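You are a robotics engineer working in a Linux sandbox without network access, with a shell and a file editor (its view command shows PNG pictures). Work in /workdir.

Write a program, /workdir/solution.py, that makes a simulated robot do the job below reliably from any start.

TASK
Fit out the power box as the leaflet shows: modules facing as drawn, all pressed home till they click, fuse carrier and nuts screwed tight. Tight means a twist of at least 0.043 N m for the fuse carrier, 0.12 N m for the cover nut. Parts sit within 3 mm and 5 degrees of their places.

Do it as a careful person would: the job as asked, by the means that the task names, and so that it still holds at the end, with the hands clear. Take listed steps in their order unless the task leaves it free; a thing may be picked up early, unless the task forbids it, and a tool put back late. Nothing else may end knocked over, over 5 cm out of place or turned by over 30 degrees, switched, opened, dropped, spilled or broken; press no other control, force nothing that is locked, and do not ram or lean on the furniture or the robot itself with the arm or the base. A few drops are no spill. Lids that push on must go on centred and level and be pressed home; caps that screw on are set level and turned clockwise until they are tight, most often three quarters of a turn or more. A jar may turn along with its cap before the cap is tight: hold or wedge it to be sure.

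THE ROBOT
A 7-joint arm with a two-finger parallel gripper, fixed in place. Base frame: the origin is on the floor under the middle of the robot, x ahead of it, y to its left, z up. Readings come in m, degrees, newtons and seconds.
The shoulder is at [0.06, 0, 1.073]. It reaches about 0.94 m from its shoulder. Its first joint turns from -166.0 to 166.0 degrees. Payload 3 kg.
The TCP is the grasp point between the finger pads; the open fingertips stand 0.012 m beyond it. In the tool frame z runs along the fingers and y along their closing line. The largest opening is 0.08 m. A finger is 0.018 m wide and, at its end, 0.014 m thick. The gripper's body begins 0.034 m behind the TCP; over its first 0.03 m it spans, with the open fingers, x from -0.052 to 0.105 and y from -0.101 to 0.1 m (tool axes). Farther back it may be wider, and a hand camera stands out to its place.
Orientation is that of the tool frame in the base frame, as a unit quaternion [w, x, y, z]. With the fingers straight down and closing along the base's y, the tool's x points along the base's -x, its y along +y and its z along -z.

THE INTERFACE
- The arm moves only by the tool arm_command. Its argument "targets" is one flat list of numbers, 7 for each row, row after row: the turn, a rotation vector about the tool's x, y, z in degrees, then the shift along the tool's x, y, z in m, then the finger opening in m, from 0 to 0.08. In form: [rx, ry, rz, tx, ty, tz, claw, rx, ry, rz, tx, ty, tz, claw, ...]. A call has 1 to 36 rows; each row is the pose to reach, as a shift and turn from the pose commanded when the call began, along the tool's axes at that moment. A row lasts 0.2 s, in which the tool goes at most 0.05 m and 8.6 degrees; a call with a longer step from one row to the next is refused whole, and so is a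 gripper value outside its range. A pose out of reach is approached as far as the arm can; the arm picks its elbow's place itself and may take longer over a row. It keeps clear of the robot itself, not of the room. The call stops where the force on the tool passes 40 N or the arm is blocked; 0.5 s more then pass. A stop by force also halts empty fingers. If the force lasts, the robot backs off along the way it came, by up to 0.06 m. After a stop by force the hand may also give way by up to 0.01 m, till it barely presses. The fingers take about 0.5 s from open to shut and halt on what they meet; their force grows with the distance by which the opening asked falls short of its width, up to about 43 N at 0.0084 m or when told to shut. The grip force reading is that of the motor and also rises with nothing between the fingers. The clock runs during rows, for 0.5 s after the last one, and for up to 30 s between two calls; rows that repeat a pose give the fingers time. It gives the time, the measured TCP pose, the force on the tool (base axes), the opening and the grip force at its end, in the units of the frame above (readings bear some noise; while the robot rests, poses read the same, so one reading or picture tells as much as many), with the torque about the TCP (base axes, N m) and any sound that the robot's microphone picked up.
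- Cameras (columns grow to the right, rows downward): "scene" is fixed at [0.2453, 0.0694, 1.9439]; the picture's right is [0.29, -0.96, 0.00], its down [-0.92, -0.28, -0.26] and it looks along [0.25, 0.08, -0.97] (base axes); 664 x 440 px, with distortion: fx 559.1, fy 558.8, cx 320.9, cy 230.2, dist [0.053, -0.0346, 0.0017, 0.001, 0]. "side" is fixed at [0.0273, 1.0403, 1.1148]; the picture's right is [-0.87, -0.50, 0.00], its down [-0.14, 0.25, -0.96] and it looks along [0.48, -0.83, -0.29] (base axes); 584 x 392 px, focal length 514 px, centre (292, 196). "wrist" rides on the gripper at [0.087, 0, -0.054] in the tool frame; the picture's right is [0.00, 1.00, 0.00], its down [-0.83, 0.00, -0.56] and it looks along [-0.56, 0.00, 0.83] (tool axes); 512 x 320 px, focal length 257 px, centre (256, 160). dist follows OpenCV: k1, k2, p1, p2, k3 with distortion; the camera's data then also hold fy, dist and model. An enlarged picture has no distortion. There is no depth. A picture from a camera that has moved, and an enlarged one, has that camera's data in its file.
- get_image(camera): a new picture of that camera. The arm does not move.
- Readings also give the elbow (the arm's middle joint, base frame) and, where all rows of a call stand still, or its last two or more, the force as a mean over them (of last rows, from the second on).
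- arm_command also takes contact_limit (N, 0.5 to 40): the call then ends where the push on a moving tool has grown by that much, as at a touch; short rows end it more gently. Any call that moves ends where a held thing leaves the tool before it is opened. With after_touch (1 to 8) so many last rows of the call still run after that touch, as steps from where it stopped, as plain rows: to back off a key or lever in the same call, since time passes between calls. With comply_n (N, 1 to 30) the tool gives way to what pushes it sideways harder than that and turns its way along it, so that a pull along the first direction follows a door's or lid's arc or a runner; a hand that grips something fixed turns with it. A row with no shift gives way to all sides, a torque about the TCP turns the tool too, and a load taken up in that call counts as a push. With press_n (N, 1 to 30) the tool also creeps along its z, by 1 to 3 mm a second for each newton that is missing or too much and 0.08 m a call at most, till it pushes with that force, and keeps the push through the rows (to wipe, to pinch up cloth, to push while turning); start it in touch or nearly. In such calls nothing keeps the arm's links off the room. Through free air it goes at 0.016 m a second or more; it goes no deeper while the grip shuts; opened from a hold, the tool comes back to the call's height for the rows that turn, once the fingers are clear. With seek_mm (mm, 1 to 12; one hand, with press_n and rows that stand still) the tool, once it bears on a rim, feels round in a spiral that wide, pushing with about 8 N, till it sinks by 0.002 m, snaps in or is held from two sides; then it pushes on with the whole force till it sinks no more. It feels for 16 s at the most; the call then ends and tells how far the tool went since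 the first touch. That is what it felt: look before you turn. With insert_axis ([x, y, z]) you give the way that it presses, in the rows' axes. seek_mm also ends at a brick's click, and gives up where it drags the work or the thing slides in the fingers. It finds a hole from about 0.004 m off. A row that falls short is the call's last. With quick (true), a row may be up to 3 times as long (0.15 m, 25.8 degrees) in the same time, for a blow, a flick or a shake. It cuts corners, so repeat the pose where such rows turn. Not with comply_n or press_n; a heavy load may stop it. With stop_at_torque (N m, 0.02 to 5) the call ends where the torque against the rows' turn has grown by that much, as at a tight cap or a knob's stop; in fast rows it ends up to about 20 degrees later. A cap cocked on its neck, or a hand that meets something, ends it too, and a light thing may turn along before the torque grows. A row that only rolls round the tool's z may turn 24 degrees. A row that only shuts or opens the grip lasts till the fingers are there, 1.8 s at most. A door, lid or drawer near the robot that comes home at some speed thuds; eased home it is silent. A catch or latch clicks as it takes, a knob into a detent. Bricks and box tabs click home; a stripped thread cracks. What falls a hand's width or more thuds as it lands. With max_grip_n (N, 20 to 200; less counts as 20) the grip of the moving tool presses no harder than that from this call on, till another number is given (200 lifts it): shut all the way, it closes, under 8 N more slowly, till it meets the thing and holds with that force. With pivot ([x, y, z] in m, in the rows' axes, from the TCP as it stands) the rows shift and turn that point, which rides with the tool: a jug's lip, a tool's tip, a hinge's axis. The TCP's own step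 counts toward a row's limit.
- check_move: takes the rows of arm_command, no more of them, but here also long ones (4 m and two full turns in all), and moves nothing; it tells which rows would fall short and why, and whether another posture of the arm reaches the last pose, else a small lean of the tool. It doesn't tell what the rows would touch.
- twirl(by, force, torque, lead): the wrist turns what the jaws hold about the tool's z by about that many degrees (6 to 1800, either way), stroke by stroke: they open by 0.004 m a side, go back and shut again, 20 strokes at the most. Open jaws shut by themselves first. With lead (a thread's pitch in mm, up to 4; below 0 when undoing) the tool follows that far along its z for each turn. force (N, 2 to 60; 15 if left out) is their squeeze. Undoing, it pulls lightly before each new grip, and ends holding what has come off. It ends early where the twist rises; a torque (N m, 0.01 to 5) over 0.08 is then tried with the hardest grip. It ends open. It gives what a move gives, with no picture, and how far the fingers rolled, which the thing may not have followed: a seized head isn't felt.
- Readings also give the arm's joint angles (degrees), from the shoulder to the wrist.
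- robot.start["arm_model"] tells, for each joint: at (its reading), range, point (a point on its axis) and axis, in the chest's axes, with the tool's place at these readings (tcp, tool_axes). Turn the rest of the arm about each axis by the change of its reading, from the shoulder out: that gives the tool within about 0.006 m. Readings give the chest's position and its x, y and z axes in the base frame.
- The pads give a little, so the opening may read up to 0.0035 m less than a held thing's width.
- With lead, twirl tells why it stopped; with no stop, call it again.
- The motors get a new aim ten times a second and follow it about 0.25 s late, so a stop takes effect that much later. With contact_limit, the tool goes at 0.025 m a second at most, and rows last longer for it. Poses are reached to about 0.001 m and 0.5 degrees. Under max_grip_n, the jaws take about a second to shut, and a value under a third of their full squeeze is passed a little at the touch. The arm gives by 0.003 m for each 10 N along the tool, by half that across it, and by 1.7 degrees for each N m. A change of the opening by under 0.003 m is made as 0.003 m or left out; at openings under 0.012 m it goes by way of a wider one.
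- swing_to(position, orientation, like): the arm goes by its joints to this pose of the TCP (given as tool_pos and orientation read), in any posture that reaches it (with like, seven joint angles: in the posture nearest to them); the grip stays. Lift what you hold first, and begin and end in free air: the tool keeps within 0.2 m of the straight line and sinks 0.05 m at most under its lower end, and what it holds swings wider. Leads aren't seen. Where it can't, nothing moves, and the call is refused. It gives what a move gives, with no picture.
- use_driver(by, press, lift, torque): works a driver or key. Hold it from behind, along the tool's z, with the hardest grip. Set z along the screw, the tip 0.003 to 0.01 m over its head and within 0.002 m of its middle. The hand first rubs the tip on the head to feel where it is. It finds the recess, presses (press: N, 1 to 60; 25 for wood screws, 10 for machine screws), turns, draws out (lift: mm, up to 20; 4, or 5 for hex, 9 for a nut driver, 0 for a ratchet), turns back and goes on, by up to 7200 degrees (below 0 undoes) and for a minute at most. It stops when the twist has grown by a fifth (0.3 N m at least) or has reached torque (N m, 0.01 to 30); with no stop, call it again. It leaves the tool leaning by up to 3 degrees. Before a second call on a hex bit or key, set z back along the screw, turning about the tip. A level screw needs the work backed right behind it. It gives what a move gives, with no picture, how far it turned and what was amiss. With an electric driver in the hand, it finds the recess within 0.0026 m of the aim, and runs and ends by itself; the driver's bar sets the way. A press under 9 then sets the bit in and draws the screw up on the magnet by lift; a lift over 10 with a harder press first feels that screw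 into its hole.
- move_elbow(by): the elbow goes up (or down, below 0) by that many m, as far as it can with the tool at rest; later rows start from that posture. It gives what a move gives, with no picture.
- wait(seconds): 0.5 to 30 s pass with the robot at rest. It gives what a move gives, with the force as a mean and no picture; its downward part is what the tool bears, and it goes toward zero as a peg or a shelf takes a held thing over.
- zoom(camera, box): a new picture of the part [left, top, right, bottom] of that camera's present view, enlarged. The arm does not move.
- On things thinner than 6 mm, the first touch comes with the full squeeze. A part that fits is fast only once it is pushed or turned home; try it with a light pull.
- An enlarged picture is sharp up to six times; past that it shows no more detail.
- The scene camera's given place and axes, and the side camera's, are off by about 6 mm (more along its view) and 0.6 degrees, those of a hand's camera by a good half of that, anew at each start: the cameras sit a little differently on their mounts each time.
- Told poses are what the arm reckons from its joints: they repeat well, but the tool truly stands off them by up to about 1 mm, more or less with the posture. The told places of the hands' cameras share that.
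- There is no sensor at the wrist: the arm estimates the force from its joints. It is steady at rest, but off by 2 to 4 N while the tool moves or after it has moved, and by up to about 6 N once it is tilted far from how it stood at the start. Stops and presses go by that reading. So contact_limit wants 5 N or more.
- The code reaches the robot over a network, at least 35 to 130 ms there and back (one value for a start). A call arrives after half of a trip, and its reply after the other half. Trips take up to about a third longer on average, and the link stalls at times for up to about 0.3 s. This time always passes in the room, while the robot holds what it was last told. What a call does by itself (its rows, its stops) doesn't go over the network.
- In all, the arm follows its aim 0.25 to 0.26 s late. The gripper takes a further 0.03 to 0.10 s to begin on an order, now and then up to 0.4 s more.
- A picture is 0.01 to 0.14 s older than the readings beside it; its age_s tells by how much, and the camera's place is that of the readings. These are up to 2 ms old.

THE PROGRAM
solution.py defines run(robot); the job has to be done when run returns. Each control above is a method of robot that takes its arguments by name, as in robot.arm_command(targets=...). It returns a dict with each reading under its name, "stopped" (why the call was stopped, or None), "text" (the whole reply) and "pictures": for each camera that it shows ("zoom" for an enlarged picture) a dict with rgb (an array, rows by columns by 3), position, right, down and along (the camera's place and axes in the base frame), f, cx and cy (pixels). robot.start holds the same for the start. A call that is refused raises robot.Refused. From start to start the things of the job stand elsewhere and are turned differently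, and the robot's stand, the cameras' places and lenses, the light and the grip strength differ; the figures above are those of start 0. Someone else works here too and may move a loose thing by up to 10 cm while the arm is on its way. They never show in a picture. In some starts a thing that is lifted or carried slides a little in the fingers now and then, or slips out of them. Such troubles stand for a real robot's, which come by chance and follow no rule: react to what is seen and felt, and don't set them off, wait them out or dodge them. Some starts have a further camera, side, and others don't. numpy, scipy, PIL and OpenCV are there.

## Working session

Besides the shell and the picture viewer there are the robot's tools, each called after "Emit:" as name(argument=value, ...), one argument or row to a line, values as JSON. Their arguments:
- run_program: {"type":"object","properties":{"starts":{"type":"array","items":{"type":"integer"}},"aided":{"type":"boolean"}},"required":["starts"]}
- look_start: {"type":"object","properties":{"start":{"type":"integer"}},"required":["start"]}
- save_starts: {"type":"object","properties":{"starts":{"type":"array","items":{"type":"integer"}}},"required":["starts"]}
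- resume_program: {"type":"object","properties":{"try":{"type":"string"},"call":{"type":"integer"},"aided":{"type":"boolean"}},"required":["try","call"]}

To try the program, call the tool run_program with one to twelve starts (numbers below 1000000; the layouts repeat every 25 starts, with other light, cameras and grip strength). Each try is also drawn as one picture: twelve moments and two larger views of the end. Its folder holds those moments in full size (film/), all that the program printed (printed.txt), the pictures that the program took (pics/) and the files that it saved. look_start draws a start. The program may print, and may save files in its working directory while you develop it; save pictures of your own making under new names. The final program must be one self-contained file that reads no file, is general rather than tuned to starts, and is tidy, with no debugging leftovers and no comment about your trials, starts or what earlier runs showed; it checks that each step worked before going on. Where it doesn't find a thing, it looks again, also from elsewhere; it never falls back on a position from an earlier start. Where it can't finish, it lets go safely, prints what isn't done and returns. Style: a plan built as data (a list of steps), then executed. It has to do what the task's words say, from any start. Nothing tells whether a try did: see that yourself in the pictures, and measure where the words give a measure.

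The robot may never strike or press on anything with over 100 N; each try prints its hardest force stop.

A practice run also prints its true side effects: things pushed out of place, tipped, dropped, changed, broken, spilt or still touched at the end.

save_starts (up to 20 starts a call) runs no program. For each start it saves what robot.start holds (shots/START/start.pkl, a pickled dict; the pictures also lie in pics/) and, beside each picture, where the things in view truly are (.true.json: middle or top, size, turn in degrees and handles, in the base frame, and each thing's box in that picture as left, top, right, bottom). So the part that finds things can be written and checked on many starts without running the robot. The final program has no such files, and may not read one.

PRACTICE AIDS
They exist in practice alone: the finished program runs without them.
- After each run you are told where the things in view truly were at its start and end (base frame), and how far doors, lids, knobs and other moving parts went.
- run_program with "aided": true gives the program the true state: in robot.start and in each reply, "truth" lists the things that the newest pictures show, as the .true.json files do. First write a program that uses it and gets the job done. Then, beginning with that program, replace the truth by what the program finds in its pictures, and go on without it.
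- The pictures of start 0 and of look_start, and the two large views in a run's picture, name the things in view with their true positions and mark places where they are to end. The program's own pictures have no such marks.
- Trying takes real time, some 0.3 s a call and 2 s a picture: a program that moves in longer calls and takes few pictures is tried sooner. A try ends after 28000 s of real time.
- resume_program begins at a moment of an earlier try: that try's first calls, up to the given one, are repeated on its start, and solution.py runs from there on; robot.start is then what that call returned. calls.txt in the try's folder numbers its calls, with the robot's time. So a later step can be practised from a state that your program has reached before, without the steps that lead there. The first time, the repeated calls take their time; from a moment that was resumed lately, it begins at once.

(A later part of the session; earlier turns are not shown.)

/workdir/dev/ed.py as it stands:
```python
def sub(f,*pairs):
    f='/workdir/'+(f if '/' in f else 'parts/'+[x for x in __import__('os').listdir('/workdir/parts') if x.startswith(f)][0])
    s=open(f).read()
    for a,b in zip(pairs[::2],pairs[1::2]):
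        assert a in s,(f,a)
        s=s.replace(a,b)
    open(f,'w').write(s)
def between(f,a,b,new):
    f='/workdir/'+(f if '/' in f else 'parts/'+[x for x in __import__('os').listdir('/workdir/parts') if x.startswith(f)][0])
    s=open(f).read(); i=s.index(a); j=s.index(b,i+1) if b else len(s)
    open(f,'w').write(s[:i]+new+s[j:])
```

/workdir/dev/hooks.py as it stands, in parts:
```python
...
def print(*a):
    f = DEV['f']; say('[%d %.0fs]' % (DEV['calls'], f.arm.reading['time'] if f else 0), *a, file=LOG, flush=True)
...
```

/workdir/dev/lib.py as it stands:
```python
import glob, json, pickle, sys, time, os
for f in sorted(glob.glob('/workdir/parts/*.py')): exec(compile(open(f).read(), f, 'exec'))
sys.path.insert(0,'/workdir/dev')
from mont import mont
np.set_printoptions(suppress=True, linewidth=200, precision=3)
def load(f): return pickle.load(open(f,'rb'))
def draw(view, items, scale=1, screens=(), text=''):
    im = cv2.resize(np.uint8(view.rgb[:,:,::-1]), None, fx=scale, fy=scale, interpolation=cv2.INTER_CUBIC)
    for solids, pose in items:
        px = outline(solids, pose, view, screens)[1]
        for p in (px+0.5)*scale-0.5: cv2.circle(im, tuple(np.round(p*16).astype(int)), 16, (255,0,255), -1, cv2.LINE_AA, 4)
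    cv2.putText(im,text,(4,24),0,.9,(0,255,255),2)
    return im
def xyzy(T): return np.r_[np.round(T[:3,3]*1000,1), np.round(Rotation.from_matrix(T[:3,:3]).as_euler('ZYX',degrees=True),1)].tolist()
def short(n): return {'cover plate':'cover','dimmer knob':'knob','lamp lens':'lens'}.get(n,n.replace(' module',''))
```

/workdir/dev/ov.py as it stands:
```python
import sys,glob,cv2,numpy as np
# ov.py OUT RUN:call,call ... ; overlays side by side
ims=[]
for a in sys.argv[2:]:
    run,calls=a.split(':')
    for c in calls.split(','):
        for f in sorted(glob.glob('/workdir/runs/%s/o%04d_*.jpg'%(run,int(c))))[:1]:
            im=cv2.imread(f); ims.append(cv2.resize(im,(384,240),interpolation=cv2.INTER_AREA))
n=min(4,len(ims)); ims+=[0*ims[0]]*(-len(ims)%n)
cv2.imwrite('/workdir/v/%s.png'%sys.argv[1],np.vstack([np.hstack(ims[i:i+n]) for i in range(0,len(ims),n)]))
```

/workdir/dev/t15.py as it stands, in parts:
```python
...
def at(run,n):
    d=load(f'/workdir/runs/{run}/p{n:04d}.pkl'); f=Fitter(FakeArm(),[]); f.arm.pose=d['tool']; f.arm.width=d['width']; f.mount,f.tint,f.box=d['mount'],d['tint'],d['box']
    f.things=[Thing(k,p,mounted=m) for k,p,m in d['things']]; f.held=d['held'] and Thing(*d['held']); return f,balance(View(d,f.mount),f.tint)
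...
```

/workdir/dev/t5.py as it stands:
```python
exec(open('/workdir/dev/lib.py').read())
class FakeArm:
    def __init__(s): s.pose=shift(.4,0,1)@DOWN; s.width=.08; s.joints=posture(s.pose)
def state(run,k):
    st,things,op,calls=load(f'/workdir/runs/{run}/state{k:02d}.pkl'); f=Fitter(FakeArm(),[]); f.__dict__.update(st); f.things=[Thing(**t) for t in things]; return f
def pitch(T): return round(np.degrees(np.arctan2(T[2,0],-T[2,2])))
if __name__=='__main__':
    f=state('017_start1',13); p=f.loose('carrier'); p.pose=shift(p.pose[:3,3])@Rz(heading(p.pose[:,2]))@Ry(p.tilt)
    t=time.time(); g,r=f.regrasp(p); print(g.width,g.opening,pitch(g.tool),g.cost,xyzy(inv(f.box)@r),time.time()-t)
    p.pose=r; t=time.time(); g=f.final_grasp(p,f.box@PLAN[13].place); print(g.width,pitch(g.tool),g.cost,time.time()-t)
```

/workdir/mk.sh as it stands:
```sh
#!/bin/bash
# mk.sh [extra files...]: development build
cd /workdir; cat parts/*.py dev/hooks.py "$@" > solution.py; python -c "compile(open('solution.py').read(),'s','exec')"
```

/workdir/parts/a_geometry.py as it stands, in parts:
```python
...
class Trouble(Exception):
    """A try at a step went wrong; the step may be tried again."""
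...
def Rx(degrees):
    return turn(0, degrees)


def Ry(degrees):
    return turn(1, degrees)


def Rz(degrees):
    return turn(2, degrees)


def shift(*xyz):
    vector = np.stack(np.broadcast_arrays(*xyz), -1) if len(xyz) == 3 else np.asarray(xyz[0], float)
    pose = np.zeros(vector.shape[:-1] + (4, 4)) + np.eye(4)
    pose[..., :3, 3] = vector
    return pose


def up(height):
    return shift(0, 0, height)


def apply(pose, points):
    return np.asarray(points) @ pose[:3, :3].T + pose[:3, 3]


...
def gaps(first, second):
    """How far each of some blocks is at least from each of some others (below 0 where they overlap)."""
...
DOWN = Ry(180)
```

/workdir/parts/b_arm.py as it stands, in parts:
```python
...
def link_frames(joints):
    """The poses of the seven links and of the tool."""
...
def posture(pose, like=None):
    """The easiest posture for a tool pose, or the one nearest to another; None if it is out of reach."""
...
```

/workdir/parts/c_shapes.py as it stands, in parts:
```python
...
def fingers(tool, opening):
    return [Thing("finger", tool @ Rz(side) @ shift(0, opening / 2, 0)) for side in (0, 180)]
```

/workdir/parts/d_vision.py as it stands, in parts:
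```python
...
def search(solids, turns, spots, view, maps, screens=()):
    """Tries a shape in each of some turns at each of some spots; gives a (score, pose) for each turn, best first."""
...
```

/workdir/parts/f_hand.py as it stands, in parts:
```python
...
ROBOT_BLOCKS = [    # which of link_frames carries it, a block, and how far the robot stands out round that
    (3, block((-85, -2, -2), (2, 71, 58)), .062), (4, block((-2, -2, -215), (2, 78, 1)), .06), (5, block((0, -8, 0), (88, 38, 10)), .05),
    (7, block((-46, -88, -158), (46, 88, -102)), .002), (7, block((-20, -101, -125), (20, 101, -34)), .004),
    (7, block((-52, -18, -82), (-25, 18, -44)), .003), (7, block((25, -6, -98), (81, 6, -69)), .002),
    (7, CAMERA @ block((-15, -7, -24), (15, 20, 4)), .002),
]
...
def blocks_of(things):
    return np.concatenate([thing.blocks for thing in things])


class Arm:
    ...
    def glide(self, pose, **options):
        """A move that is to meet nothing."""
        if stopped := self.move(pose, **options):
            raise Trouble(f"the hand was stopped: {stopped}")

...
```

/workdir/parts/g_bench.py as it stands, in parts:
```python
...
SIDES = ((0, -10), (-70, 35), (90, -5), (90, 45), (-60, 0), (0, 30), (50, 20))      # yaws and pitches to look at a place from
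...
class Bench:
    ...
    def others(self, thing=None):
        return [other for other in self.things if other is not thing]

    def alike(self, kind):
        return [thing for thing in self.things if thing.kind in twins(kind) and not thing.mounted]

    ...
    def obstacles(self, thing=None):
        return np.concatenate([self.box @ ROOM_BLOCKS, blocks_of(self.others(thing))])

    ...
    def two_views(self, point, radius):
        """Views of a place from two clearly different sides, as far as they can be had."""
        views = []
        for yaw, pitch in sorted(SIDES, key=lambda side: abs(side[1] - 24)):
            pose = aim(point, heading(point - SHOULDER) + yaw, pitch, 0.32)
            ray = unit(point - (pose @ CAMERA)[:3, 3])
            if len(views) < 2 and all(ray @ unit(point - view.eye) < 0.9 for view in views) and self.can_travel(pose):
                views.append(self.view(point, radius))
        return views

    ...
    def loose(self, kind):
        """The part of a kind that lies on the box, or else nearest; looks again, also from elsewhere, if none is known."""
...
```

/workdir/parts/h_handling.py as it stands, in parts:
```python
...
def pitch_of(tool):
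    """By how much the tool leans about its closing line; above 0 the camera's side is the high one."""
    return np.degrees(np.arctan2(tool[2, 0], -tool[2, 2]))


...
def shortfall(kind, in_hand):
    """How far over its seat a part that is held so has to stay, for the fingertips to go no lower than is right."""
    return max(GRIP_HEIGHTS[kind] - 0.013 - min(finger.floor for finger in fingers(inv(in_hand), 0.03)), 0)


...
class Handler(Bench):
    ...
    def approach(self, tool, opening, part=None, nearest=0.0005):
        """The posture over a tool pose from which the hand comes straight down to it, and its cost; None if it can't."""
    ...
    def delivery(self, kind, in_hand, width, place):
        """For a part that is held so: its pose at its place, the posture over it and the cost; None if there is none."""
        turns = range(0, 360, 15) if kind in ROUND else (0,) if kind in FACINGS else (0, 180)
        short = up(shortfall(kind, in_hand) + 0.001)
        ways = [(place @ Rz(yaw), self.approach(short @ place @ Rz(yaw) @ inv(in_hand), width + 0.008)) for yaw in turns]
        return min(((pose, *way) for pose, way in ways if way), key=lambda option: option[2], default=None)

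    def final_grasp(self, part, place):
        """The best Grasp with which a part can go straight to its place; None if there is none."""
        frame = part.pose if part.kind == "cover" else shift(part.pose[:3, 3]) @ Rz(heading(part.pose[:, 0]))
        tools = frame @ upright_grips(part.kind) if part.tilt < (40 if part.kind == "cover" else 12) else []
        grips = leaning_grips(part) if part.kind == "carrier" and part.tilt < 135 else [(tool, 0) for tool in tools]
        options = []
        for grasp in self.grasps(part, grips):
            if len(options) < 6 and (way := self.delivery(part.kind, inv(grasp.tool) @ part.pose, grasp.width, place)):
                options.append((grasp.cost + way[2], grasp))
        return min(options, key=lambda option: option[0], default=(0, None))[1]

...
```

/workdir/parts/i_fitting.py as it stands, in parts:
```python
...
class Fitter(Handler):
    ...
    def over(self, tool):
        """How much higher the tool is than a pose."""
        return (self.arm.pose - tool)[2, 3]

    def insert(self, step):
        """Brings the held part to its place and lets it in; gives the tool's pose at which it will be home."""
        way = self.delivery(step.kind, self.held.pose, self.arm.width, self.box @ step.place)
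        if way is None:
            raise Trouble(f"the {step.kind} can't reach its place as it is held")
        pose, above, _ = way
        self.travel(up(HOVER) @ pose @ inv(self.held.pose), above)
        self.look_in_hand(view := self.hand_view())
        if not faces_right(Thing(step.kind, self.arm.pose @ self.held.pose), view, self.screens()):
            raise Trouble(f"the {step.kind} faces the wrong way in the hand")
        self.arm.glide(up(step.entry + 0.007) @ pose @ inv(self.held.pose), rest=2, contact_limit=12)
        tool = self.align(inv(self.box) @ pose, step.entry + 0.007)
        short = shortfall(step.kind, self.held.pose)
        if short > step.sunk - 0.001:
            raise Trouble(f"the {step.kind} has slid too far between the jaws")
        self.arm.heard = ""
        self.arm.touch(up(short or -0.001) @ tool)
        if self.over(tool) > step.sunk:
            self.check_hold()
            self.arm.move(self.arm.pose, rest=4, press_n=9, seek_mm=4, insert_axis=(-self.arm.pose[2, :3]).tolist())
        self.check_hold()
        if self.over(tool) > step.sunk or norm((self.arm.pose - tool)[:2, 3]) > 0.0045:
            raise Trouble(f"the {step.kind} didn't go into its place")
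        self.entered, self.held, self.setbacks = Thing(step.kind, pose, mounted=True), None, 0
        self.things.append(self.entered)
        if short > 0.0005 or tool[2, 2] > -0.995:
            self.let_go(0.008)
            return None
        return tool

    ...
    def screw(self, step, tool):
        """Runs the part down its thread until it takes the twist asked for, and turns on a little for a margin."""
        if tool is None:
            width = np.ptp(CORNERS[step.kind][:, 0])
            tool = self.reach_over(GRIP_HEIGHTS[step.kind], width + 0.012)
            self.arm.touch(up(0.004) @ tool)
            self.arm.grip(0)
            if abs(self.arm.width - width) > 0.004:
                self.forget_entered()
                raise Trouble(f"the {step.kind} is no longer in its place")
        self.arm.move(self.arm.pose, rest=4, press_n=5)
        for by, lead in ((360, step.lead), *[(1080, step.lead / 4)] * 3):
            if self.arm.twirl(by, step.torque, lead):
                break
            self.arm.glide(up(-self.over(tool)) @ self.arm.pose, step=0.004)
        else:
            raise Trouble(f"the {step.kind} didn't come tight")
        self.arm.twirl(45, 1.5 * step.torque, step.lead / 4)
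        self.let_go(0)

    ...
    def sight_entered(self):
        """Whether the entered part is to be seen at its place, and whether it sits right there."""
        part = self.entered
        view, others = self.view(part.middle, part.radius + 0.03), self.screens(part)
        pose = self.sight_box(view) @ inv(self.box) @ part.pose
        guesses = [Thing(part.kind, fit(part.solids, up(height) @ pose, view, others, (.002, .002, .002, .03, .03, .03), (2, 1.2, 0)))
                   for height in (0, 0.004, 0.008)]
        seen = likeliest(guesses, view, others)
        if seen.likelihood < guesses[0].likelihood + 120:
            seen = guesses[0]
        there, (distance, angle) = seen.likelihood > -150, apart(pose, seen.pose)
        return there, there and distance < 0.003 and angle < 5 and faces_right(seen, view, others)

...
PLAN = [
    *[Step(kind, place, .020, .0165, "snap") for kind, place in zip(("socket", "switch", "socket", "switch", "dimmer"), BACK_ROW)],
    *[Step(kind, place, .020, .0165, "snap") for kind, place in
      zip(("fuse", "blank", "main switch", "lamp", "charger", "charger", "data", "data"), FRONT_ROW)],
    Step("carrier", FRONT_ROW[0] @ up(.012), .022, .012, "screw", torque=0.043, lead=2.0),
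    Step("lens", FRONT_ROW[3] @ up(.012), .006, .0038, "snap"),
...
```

Emit:
resume_program(
  try="030_start41",
  call=568,
)

```text
start 41: the program ran to its end; ended at 1107 s after 63 calls; force stops 0; side effects: none; picture: runs/031_start41/film.png
truly, at the start (base frame, m): cover plate middle [0.589, -0.289, 0.753], turned 74.0 degrees; socket module middle [0.69, 0.468, 0.756], turned -172.0 degrees; switch module middle [0.464, 0.048, 0.75], turned 179.0 degrees; socket module middle [0.557, 0.458, 0.756], turned 105.0 degrees; switch module middle [0.483, 0.441, 0.75], turned 128.0 degrees; dimmer module middle [0.534, 0.292, 0.76], turned 73.0 degrees; fuse module middle [0.546, 0.634, 0.751], turned 62.0 degrees; blank module middle [0.455, 0.298, 0.75], turned 31.0 degrees; main switch module middle [0.383, 0.274, 0.75], turned 8.0 degrees; lamp module middle [0.612, 0.258, 0.751], turned 54.0 degrees; charger module middle [0.859, 0.383, 0.75], turned 163.0 degrees; charger module middle [0.389, 0.406, 0.75], turned 116.0 degrees; data module middle [0.439, 0.522, 0.75], turned 47.0 degrees; data module middle [0.664, 0.357, 0.75], turned 55.0 degrees; dimmer knob middle [0.4, -0.141, 0.776], turned -170.0 degrees; lamp lens middle [0.408, -0.185, 0.774], turned -170.0 degrees
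truly, at the end (base frame, m): cover plate middle [0.589, -0.289, 0.753], turned 74.0 degrees; socket module middle [0.632, 0.1, 0.781], turned -90.0 degrees; switch module middle [0.633, 0.134, 0.783], turned -91.0 degrees; socket module middle [0.632, 0.169, 0.781], turned -90.0 degrees; switch module middle [0.633, 0.066, 0.783], turned -90.0 degrees; dimmer module middle [0.632, 0.031, 0.786], turned -90.0 degrees; fuse module middle [0.554, 0.18, 0.781], turned 90.0 degrees; blank module middle [0.555, 0.157, 0.781], turned 90.0 degrees; main switch module middle [0.555, 0.134, 0.783], turned -90.0 degrees; lamp module middle [0.555, 0.111, 0.784], turned -91.0 degrees; charger module middle [0.555, 0.065, 0.781], turned 90.0 degrees; charger module middle [0.555, 0.088, 0.781], turned 90.0 degrees; data module middle [0.555, 0.042, 0.781], turned -90.0 degrees; data module middle [0.555, 0.019, 0.781], turned -90.0 degrees; dimmer knob middle [0.4, -0.141, 0.776], turned -170.0 degrees; fuse carrier middle [0.554, 0.18, 0.794], turned 41.0 degrees
```

```bash
cd /workdir; ls runs | tail -3; cut -c1-230 runs/031_start41/log.txt | tail -60; ls runs/031_start41/s0*.jpg
```

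```text
030_start51
030_start52
031_start41
[568 949s] STEP 13 carrier real 964
[569 953s] call swing_to [199.4, 76.6, 61.5, -117.4, -25.1, 179.8] 0.0522 [-1.9  0.8 -2.7] None time: 952.8 tool_pos: [0.6701, -0.1009, 0.8469] orientation: [-0.209, 0.234, 0.948, 0.053] wrist_force: [-1.9, 0.8, -2.7] wrist_torque
[570 953s]    saw carrier 590 [192.6, 68.3, -37.5, -133.4, 89.8, 164.7] 
[571 955s] call arm_command [196.6, 76.6, 12.3, -118.2, -25.1, 179.8] 0.03 [-3.7  0.2 -0.2] None time: 955.2 tool_pos: [0.6702, -0.0982, 0.7977] orientation: [-0.209, 0.24, 0.946, 0.054] wrist_force: [-3.7, 0.2, -0.2] wrist_torque
[572 958s] call arm_command [197.4, 76.2, -29.4, -118.2, -25.2, 180.0] 0.03 [-0.7  1.4 -0.9] None time: 958.0 tool_pos: [0.6699, -0.0991, 0.756] orientation: [-0.21, 0.24, 0.946, 0.053] wrist_force: [-0.7, 1.4, -0.9] wrist_torque:
[572 958s]    touch short by -1.0 [ 3.   1.2 -0.7]
[573 959s] call arm_command [197.5, 76.3, -29.2, -118.3, -25.2, -179.5] 0.0148 [ 0.   1.2 -0.3] None time: 959.0 tool_pos: [0.67, -0.0992, 0.7562] orientation: [-0.211, 0.24, 0.946, 0.049] wrist_force: [0.0, 1.2, -0.3] mean force:
[574 961s] call arm_command [198.4, 75.9, 61.1, -118.3, -25.2, -179.5] 0.0148 [-2.5  2.4 -2.1] None time: 960.7 tool_pos: [0.6694, -0.0999, 0.8465] orientation: [-0.211, 0.24, 0.946, 0.049] wrist_force: [-2.5, 2.4, -2.1] wrist_tor
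[574 961s]   picked carrier width 14.8 of 16.0 pitch 25 cost 0.7
[575 964s] call swing_to [-9.3, 6.2, 107.5, 11.0, -1.7, 134.0] 0.0148 [-1.1  2.2 -1.7] None time: 964.0 tool_pos: [0.6004, 0.1082, 0.8923] orientation: [0.31, 0.705, -0.592, -0.237] wrist_force: [-1.1, 2.2, -1.7] wrist_torque: [0.
[576 967s] call swing_to [-139.4, -89.7, 192.1, 133.5, 65.1, 179.0] 0.0148 [-0.3  0.5 -2.5] None time: 967.1 tool_pos: [0.5049, 0.2388, 0.9765] orientation: [0.206, 0.782, 0.314, -0.497] wrist_force: [-0.3, 0.5, -2.5] wrist_torque
[577 969s] call swing_to [-87.7, -33.2, 112.1, 134.7, 65.1, -179.9] 0.0148 [-3.9  1.9 -2.7] None time: 969.0 tool_pos: [0.5613, 0.1867, 0.8967] orientation: [0.204, 0.781, 0.318, -0.498] wrist_force: [-3.9, 1.9, -2.7] wrist_torque
[578 969s]    in hand [-9.0, -0.5, 9.4, -180.0, 68.5, -179.4] moved [-0.2  0.6  0.6] [-0.1  3.5  0.3] gain 60
[579 974s] call arm_command [-86.2, -32.2, 50.3, 135.1, 68.3, -179.4] 0.0148 [-3.3  3.3 -1.5] None time: 973.5 tool_pos: [0.5624, 0.1851, 0.8349] orientation: [0.211, 0.766, 0.312, -0.52] wrist_force: [-3.3, 3.3, -1.5] mean force:
[580 974s]    in hand [-9.2, -0.4, 9.5, -179.3, 69.5, -178.8] moved [ 0.  -0.1  0.2] [-0.1  1.   0.2] gain 22
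[581 974s]    box seen [0.0, -0.3, 1.1, 0.0, -0.0, -0.0]
[582 975s] call arm_command [-86.6, -33.0, 51.0, 135.0, 69.8, -179.4] 0.0148 [-1.4  2.1 -0.9] None time: 975.3 tool_pos: [0.5616, 0.1855, 0.8356] orientation: [0.215, 0.76, 0.309, -0.53] wrist_force: [-1.4, 2.1, -0.9] mean force: 
[583 975s]    in hand [-9.1, -0.3, 9.0, -178.8, 69.7, -178.2] moved [-0.5 -0.1 -0.2] [-0.1  0.2  0.2] gain 17
[584 975s]    box seen [-0.1, -0.6, 0.6, 0.0, 0.0, 0.0]
[585 977s] call arm_command [-86.9, -33.4, 50.5, 136.5, 69.7, -178.0] 0.0148 [-1.3  1.5 -0.3] None time: 977.0 tool_pos: [0.5612, 0.1858, 0.8351] orientation: [0.212, 0.759, 0.312, -0.531] wrist_force: [-1.3, 1.5, -0.3] mean force
[586 977s]    in hand [-9.1, -0.3, 9.0, -178.3, 69.6, -177.7] moved [ 0.1 -0.   0. ] [-0.1 -0.1  0.2] gain 17
[587 977s]    box seen [-0.2, -0.7, -0.1, 0.0, -0.0, 0.0]
[588 980s] call arm_command [-88.0, -32.6, 33.1, 136.2, 69.5, -178.3] 0.0148 [-0.5  2.8 -1.8] stopped in row 11: the force on the tool changed by as much as was asked; the commanded pose now lies on the row's line, as far along as
[588 980s]    touch short by 6.2 [ 0.8  1.3 -1.5]
[589 988s] call arm_command [-87.0, -34.0, 25.5, 136.5, 65.1, -179.2] 0.0148 [-3.   1.8 -0.5] stopped in row 5: it sank and bears again, or is held from two sides; the commanded pose is now the measured one time: 987.9 tool_pos: [
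[589 988s]    press 9 SEEK [-1.4 -1.1 -7.6] [-1.7  0.3 -0.2]
[589 988s]    ease [-1.7  0.3 -0.2] [-1.7  0.3 -0.2] 0.0
[590 989s] call arm_command [-87.0, -34.0, 25.5, 136.5, 65.1, -179.2] 0.0226 [-2.9  1.9 -1.7] None time: 989.1 tool_pos: [0.5607, 0.1858, 0.8101] orientation: [0.207, 0.777, 0.327, -0.497] wrist_force: [-2.9, 1.9, -1.7] mean force
[591 991s] call arm_command [-86.1, -33.9, 115.1, 136.5, 65.1, -179.2] 0.0226 [-2.6  1.3 -1. ] None time: 991.0 tool_pos: [0.5606, 0.1851, 0.8997] orientation: [0.207, 0.777, 0.327, -0.497] wrist_force: [-2.6, 1.3, -1.0] wrist_tor
[592 993s] call swing_to [-111.9, -38.4, 89.5, 107.7, 30.9, 166.3] 0.0226 [-2.3  0.4 -2.2] None time: 993.2 tool_pos: [0.5563, 0.2109, 0.874] orientation: [0.155, 0.941, 0.176, -0.243] wrist_force: [-2.3, 0.4, -2.2] wrist_torque: 
[593 995s] call swing_to [-80.8, -38.3, 117.3, 74.9, 0.2, 180.0] 0.0226 [-0.2  0.1  0.5] None time: 995.3 tool_pos: [0.5562, 0.1799, 0.9019] orientation: [0.001, 0.991, -0.133, -0.001] wrist_force: [-0.2, 0.1, 0.5] wrist_torque: [
[594 997s] call arm_command [-80.1, -38.9, 56.7, 75.2, -0.2, 179.8] 0.0278 [-3.5  1.3 -0.4] None time: 997.1 tool_pos: [0.5557, 0.179, 0.8413] orientation: [0.003, 0.991, -0.131, 0.003] wrist_force: [-3.5, 1.3, -0.4] mean force: [
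[595 1001s] call arm_command [-80.4, -38.9, 30.5, 75.1, -0.3, -179.7] 0.0278 [-3.3  1.4  1.5] None time: 1000.7 tool_pos: [0.5557, 0.1793, 0.8151] orientation: [-0.001, 0.991, -0.132, 0.004] wrist_force: [-3.3, 1.4, 1.5] wrist_tor
[595 1001s]    touch short by -0.5 [0.2 0.1 1.9]
[596 1002s] call arm_command [-80.5, -38.8, 30.9, 75.2, 0.2, -179.6] 0.0148 [-2.6  0.8  1.8] None time: 1002.0 tool_pos: [0.5558, 0.1794, 0.8155] orientation: [-0.003, 0.991, -0.131, 0.0] wrist_force: [-2.6, 0.8, 1.8] mean force: 
[597 1004s] call arm_command [-80.4, -38.8, 30.9, 75.2, 0.2, -179.6] 0.0144 [-3.6  1.   4.6] None time: 1003.8 tool_pos: [0.5558, 0.1793, 0.8155] orientation: [-0.003, 0.991, -0.131, 0.0] wrist_force: [-3.6, 1.0, 4.6] mean force: 
[597 1004s]    press 5  [ 0.  -0.1  0. ] [-0.1 -0.3  5. ]
[598 1026s] call twirl [-80.6, -39.1, 30.2, -105.2, 0.2, 180.0] 0.0244 [-2.7 -0.8  0.9] None time: 1026.0 tool_pos: [0.5555, 0.1795, 0.8148] orientation: [0.003, 0.134, 0.991, -0.001] wrist_force: [-2.7, -0.8, 0.9] mean force: [-2
[598 1026s]    twirl (360, 0.043, 2.0) sank 0.7 360.0 False
[599 1027s] call arm_command [-80.7, -39.2, 26.7, -105.2, 0.3, 179.9] 0.0244 [-3.  -0.7  1.6] None time: 1027.2 tool_pos: [0.5555, 0.1796, 0.8113] orientation: [0.004, 0.134, 0.991, 0.0] wrist_force: [-3.0, -0.7, 1.6] wrist_torque
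[600 1093s] call twirl [-80.6, -39.7, 25.5, 91.5, 0.6, -179.4] 0.0248 [-3.   0.9 -0.9] the twist at the wrist rose to the torque asked for time: 1093.2 tool_pos: [0.555, 0.1795, 0.8101] orientation: [-0.004, 1.0, 0.011, -0.004] wr
[600 1093s]    twirl (1080, 0.043, 0.5) sank 1.2 344.0 True
[601 1104s] call twirl [-80.6, -39.6, 25.5, 85.9, 0.5, -179.4] 0.0248 [-2.1  2.3  1.5] the twist at the wrist rose to the torque asked for time: 1104.5 tool_pos: [0.5551, 0.1795, 0.8101] orientation: [-0.004, 0.999, -0.038, -0.003
[601 1104s]    twirl (45, 0.0645, 0.5) sank 0.0 2.0 True
[601 1104s]    ease [1.4 1.  1.9] [1.4 1.  1.9] 0.0
[602 1106s] call arm_command [-80.6, -39.9, 115.7, 85.9, 0.5, -179.4] 0.0248 [-2.5  0.5  0.4] None time: 1106.3 tool_pos: [0.5546, 0.1797, 0.9003] orientation: [-0.004, 0.999, -0.038, -0.003] wrist_force: [-2.5, 0.5, 0.4] wrist_to
[603 1106s]    box seen [-0.2, -0.1, -0.1, 0.3, 0.1, -0.0]
[603 1106s]   CONFIRM carrier 229 (np.True_, np.True_) [ 0.2 -0.8  0.2] [-0.1  0.1  0.3]
[603 1106s] END real 1158
runs/031_start41/s0589.jpg
runs/031_start41/s0590.jpg
runs/031_start41/s0591.jpg
runs/031_start41/s0592.jpg
runs/031_start41/s0593.jpg
runs/031_start41/s0594.jpg
runs/031_start41/s0595.jpg
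runs/031_start41/s0596.jpg
runs/031_start41/s0597.jpg
runs/031_start41/s0598.jpg
runs/031_start41/s0599.jpg
runs/031_start41/s0600.jpg
runs/031_start41/s0601.jpg
runs/031_start41/s0602.jpg
```

```bash
cd /workdir; python - <<'E'
import glob,re
for d in sorted(glob.glob('/workdir/runs/0[23][0-9]_*')):
    try: L=open(d+'/log.txt').read().split('\n')
    except: continue
    if d.split('/')[-1][:3]<'024': continue
    on=False; out=[]; last=None
    for l in L:
        if 'STEP' in l: on='carrier' in l
        if not on: continue
        s=re.sub(r'^\[\d+ \d+s\] +','',l)
        if s.startswith('in hand'): last=re.search(r'\[(.*?)\]',s).group(1).split(', ')
        if s.startswith('touch') and last: out.append('hand z%s p%s | %s'%(last[2],last[4],s[6:22])); last=None
        elif 'SEEK' in s: out.append(s[8:34])
        elif s.startswith('twirl') and not s.startswith('twirl (45'): out.append(s.split(') ')[1])
        elif 'try ' in s: out.append(s[:45])
    if out: print(d.split('/')[-1],'; '.join(out)[:210])
E
```

```text
024_start0 hand z8.5 p55.9 | short by 0.6 [-0; sank 1.6 360.0 False; sank 1.2 332.0 True
024_start10 hand z7.5 p-67.1 | short by 0.7 [-3; sank 1.2 360.0 False; sank 1.9 342.0 True
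024_start14 carrier, try 1: the hand was stopped: the hel; carrier, try 2: swing_to was refused: it foun; hand z9.5 p55.4 | short by 5.9 [ 1; hand z6.6 p-63.7 | short by 13.1 [0; SEEK [ -1.    1.5 -15.6] [; sank 1.8 360.0 
024_start17 hand z10.5 p-58.5 | short by 0.3 [-2; sank 1.4 360.0 False; sank 1.0 337.0 True
024_start23 carrier, try 1: swing_to was refused: it foun; hand z8.2 p58.2 | short by 2.1 [ 0; hand z8.5 p-57.9 | short by 13.4 [-; SEEK [ -0.8  -0.4 -15.6] [; sank 1.2 360.0 False; sank 1.1 327.0 True
024_start24 carrier, try 1: swing_to was refused: it foun; hand z9.1 p57.4 | short by 3.4 [-1; carrier, try 2: swing_to was refused: it foun; hand z9.1 p59.8 | short by 5.3 [ 1; carrier, try 3: swing_to was refused: it fou
024_start3 hand z7.7 p-66.5 | short by 0.3 [-3; sank 0.9 360.0 False; sank 1.7 322.0 True
024_start5 hand z12.2 p-57.6 | short by -0.4 [-; sank 1.4 360.0 False; sank 1.3 344.0 True
024_start9 hand z9.6 p-55.8 | short by 0.1 [ 0; sank 2.0 360.0 False; sank 1.2 337.0 True
027_start1 carrier, try 1: injected drop; hand z6.4 p77.6 | short by 21.1 [-; SEEK [ 0.  -3.4 -4.6] [-0.; carrier, try 2: the carrier didn't go into it; hand z8.1 p71.9 | short by 6.2 [-0; hand z8.0 p-68.9 | short by 14.9
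027_start11 hand z9.4 p-64.7 | short by -0.2 [-; sank 1.1 360.0 False; sank 0.8 327.0 True
027_start12 hand z8.8 p-65.4 | short by -0.3 [ ; sank 1.1 360.0 False; sank 0.9 342.0 True
027_start2 hand z7.0 p-75.2 | short by 0.3 [-0; sank 1.6 360.0 False; sank 0.8 335.0 True
027_start6 hand z7.2 p-68.5 | short by 14.9 [-; SEEK [ -1.1   0.2 -17.1] [; sank 1.8 360.0 False; sank 2.3 342.0 True
027_start7 hand z8.9 p54.6 | short by -0.1 [-; sank 0.4 360.0 False; sank 0.6 334.0 True
027_start8 hand z9.3 p57.5 | short by 0.3 [0.; sank 1.2 360.0 False; sank 1.5 335.0 True
029_start13 carrier, try 1: injected drop; carrier, try 2: the carrier is not to be foun; carrier, try 3: the carrier is not to be foun; carrier, try 4: the carrier is not to be foun; carrier, try 5: the carrier is not to 
029_start18 carrier, try 1: injected drop; hand z7.6 p-71.0 | short by 14.9 [-; SEEK [ -3.6   3.7 -12.5] [; carrier, try 2: the carrier didn't go into it; hand z19.8 p-73.0 | short by 1.4 [ 1; hand z7.2 p-67.6 | short by 1
029_start20 carrier, try 1: injected drop; carrier, try 2: the carrier is not to be foun; carrier, try 3: the carrier is not to be foun; carrier, try 4: the carrier is not to be foun; carrier, try 5: the carrier is not to 
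029_start21 carrier, try 1: injected drop; carrier, try 2: the carrier is not to be foun; carrier, try 3: the carrier is not to be foun; carrier, try 4: the carrier is not to be foun; carrier, try 5: the carrier is not to 
029_start22 carrier, try 1: injected drop; hand z8.6 p-65.4 | short by 0.2 [-0; sank 1.1 360.0 False; sank 1.2 321.0 True
029_start24 carrier, try 1: injected drop; hand z9.3 p-65.6 | short by -0.2 [0; sank 1.3 360.0 False; sank 0.8 317.0 True
030_start41 hand z9.0 p69.8 | short by 5.7 [1.; carrier, try 1: the carrier is no longer in i; carrier, try 2: the carrier is not to be foun; carrier, try 3: the carrier is not to be foun; carrier, try 4: the carrier is no
030_start42 hand z15.3 p-76.7 | short by 14.1 [-; SEEK [-2.2  0.6 -9.6] [-1.; sank 1.2 360.0 False; sank 1.1 338.0 True
030_start43 hand z7.6 p-67.7 | short by 0.4 [-1; sank 1.0 360.0 False; sank 0.1 343.0 True
030_start44 hand z7.2 p-67.8 | short by 0.4 [1.; sank 1.0 360.0 False; sank 0.6 328.0 True
030_start46 hand z10.0 p-56.9 | short by -0.3 [-; sank 1.6 360.0 False; sank 2.0 327.0 True
030_start47 hand z7.7 p56.1 | short by 1.0 [ 1; sank 1.6 360.0 False; sank 0.2 324.0 True
030_start48 hand z8.7 p55.7 | short by 0.7 [ 3; sank 1.4 360.0 False; sank 1.3 336.0 True
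030_start49 hand z9.6 p57.2 | short by -0.4 [-; sank 1.1 360.0 False; sank 0.3 336.0 True
030_start50 hand z8.5 p57.0 | short by 0.6 [1.; sank 2.0 360.0 False; sank 2.0 333.0 True
030_start51 hand z8.1 p-65.4 | short by 0.2 [ 0; sank 1.4 360.0 False; sank 1.7 338.0 True
030_start52 hand z6.6 p-74.5 | short by -0.4 [ ; sank 1.6 360.0 False; sank 1.3 333.0 True
031_start41 hand z9.0 p69.6 | short by 6.2 [ 0; SEEK [-1.4 -1.1 -7.6] [-1.; sank 0.7 360.0 False; sank 1.2 344.0 True
```

```bash
cd /workdir; cat > dev/t18.py <<'E'
exec(open('/workdir/dev/t15.py').read().split("if __name__=='__main__':\n  out")[0])
def pose(x,y,z,a,b,c): return shift(x/1e3,y/1e3,z/1e3)@Rz(a)@Ry(b)@Rx(c)
def near(f,T,skip=None,op=.03):
    obs=f.obstacles(skip); names=['table','wall','b1','b2']+[t.kind for t in f.others(skip) for _ in t.blocks]
    j=posture(T); frames=link_frames(j); blocks=np.array([frames[i]@s for i,s,_ in ROBOT_BLOCKS]); G=gaps(blocks,obs)-np.array([p for _,_,p in ROBOT_BLOCKS])[:,None]
    F=gaps(blocks_of(fingers(T,op)),obs)
    return [(int(i),names[k],round(G[i,k]*1000,1)) for i,k in zip(*np.unravel_index(np.argsort(G,None)[:3],G.shape))],[(int(i),names[k],round(F[i,k]*1000,1)) for i,k in zip(*np.unravel_index(np.argsort(F,None)[:3],F.shape))]
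if __name__=='__main__':
    f,v=at('030_start41',590); print(near(f,f.box@pose(-88.0,-32.6,33.1,136.2,69.5,-178.3),op=.015))
    f,v=at('030_start44',368); p=min(f.alike('charger'),key=lambda t:norm(apply(inv(f.box),t.middle)-[.025,-.15,-.03]))
    print(near(f,f.box@pose(26.0,-151.9,-22.2,62.1,-14.8,179.4),p,.048)); print(near(f,f.box@pose(26.0,-151.9,-28.6,62.1,-14.8,179.4),p,.048))
    f,v=at('030_start48',851)
    for yaw in range(0,360,30): print(yaw,near(f,f.box@pose(109.0,0.6,25.1,yaw,0,180),op=.025)[0][:1],near(f,f.box@pose(109.0,0.6,25.1,yaw,0,180),op=.025)[1][:2])
E
OMP_NUM_THREADS=1 python dev/t18.py; python dev/ov.py a 030_start44:368,391; sed -n 368,372p runs/030_start44/calls.txt; sed -n 852,860p runs/030_start48/calls.txt
```

```text
([(7, 'table', np.float64(0.9)), (4, 'box', np.float64(5.2)), (7, 'box', np.float64(5.3))], [(0, 'blank', np.float64(8.2)), (0, 'fuse', np.float64(8.3)), (2, 'fuse', np.float64(8.5))])
([(4, 'box', np.float64(13.8)), (4, 'blank', np.float64(29.3)), (4, 'fuse', np.float64(29.3))], [(2, 'table', np.float64(8.5)), (0, 'table', np.float64(9.1)), (3, 'table', np.float64(25.3))])
([(4, 'box', np.float64(8.8)), (4, 'blank', np.float64(29.3)), (4, 'fuse', np.float64(29.3))], [(2, 'table', np.float64(2.1)), (0, 'table', np.float64(2.7)), (3, 'table', np.float64(18.9))])
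0 [(4, 'knob', np.float64(27.3))] [(2, 'cover', np.float64(5.1)), (0, 'cover', np.float64(5.1))]
30 [(4, 'knob', np.float64(27.3))] [(2, 'dimmer', np.float64(1.1)), (3, 'knob', np.float64(3.3))]
60 [(4, 'knob', np.float64(27.3))] [(2, 'dimmer', np.float64(1.1)), (3, 'knob', np.float64(3.3))]
90 [(4, 'knob', np.float64(27.3))] [(2, 'cover', np.float64(5.1)), (0, 'cover', np.float64(5.1))]
120 [(4, 'knob', np.float64(27.3))] [(2, 'data', np.float64(1.1)), (0, 'cover', np.float64(5.1))]
150 [(4, 'knob', np.float64(27.3))] [(2, 'data', np.float64(1.1)), (2, 'cover', np.float64(5.1))]
180 [(4, 'knob', np.float64(27.3))] [(0, 'cover', np.float64(5.1)), (2, 'cover', np.float64(5.1))]
210 [(4, 'knob', np.float64(27.3))] [(0, 'dimmer', np.float64(1.1)), (1, 'knob', np.float64(3.3))]
240 [(4, 'knob', np.float64(27.3))] [(0, 'dimmer', np.float64(1.1)), (1, 'knob', np.float64(3.3))]
270 [(4, 'knob', np.float64(27.3))] [(0, 'cover', np.float64(5.1)), (2, 'cover', np.float64(5.1))]
300 [(4, 'knob', np.float64(27.3))] [(0, 'data', np.float64(1.1)), (2, 'cover', np.float64(5.1))]
330 [(4, 'knob', np.float64(27.3))] [(0, 'data', np.float64(1.1)), (0, 'cover', np.float64(5.1))]
368 652.0 s zoom
369 659.0 s arm_command
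370 661.6 s arm_command
371 664.9 s arm_command
372 665.9 s arm_command
852 1677.1 s arm_command
853 1678.6 s arm_command
854 1706.0 s twirl
855 1707.0 s arm_command
856 1769.3 s twirl
857 1770.1 s arm_command
858 1777.8 s twirl
859 1780.2 s arm_command
860 1780.3 s zoom
```

View /workdir/v/a.png

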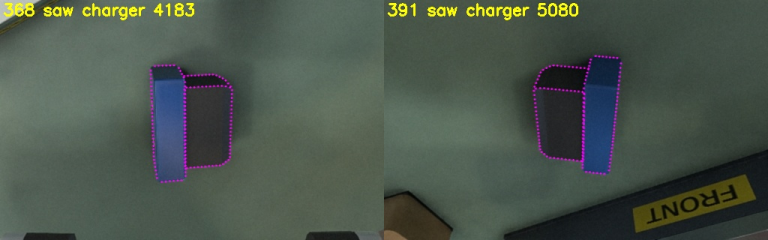

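```bash
cd /workdir; cat > /tmp/e.py <<'E'
exec(open('/workdir/dev/ed.py').read())
sub('h_','''        ways = [(place @ Rz(yaw), self.approach(short @ place @ Rz(yaw) @ inv(in_hand), width + 0.008)) for yaw in turns]
        return min(((pose, *way) for pose, way in ways if way), key=lambda option: option[2], default=None)
''','''        pitch = pitch_of(place @ inv(in_hand))
        if pitch < -60:     # the camera would hang too low
            return None
        ways = [(place @ Rz(yaw), self.approach(short @ place @ Rz(yaw) @ inv(in_hand), width + 0.008)) for yaw in turns]
        return min(((pose, way[0], way[1] + max(abs(pitch) - 45, 0) / 25) for pose, way in ways if way),
                   key=lambda option: option[2], default=None)
''','len(options) < 6 and','len(options) < 10 and')
sub('i_','''        if short > step.sunk - 0.001:
            raise Trouble(f"the {step.kind} has slid too far between the jaws")
''','''        if short > step.sunk - 0.001 or pitch_of(tool) < -63:
            raise Trouble(f"the {step.kind} has slid too far between the jaws")
        sunk = min(step.sunk, short + 0.003) if short > 0.003 else step.sunk
''',
'''        if self.over(tool) > step.sunk:
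''','''        if self.over(tool) > sunk:
''',
'''self.arm.glide(up(-self.over(tool)) @ self.arm.pose, step=0.004)''','''self.arm.glide(up(0.0015 - self.over(tool)) @ self.arm.pose, step=0.004)''',
'distance < 0.003 and angle < 5','distance < 0.0035 and angle < 5')
sub('g_','''        for yaw, pitch in sorted(SIDES, key=lambda side: abs(side[1] - 24)):''','''        for yaw, pitch in sorted(SIDES, key=lambda side: abs(side[1] - (24, 24, -10, 10)[self.surveys % 4])):''')
E
python /tmp/e.py; cat > dev/t19.py <<'E'
exec(open('/workdir/dev/t5.py').read().split("if __name__")[0])
for run in sorted(os.listdir('/workdir/runs'))[int(sys.argv[1])::2]:
    if run[:3] in ('024','030') and os.path.exists(f'/workdir/runs/{run}/state13.pkl'):
        f=state(run,13); f.arm.pose=f.box@shift(.08,-.039,.1)@DOWN
        if not f.alike('carrier'): continue
        p=f.loose('carrier'); t=time.time(); g=f.final_grasp(p,f.box@PLAN[13].place)
        if g is None: print(run,None); continue
        ih=inv(g.tool)@p.pose; print(run,'grasp',pitch(g.tool),'deliver',pitch(inv(ih)),'short %.1f'%(1000*shortfall('carrier',ih)),'cost %.1f'%g.cost,'%.1fs'%(time.time()-t))
E
OMP_NUM_THREADS=1 python dev/t19.py 0 > /tmp/o1 2>&1 & OMP_NUM_THREADS=1 python dev/t19.py 1 > /tmp/o2 2>&1; wait; cat /tmp/o1 /tmp/o2
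```

```text
024_start0 grasp 35 deliver -55 short 6.5 cost 1.7 0.5s
024_start14 None
024_start17 None
024_start24 grasp 35 deliver -55 short 6.5 cost 2.8 0.7s
024_start5 grasp 45 deliver -45 short 6.7 cost 1.8 0.6s
030_start42 None
030_start44 grasp 35 deliver -55 short 6.5 cost 2.0 1.1s
030_start46 grasp 45 deliver -43 short 6.5 cost 2.4 0.7s
030_start48 grasp 45 deliver -45 short 6.7 cost 3.8 0.4s
030_start50 grasp 35 deliver -55 short 6.5 cost 1.7 0.6s
030_start52 grasp -15 deliver 75 short 5.0 cost 3.2 0.5s
024_start10 grasp 35 deliver -55 short 6.5 cost 2.6 0.4s
024_start23 grasp 45 deliver -45 short 6.7 cost 3.3 0.5s
024_start3 grasp -35 deliver 55 short 6.5 cost 3.0 1.0s
024_start9 grasp 45 deliver -45 short 6.7 cost 2.1 0.9s
030_start41 grasp -15 deliver 75 short 5.0 cost 2.2 0.4s
030_start43 grasp 45 deliver -45 short 6.8 cost 2.5 0.9s
030_start47 grasp 45 deliver -45 short 6.7 cost 3.1 0.3s
030_start49 grasp 35 deliver -55 short 6.5 cost 2.8 0.7s
030_start51 None
```

```bash
cd /workdir; ./mk.sh
```

```text
(no output)
```

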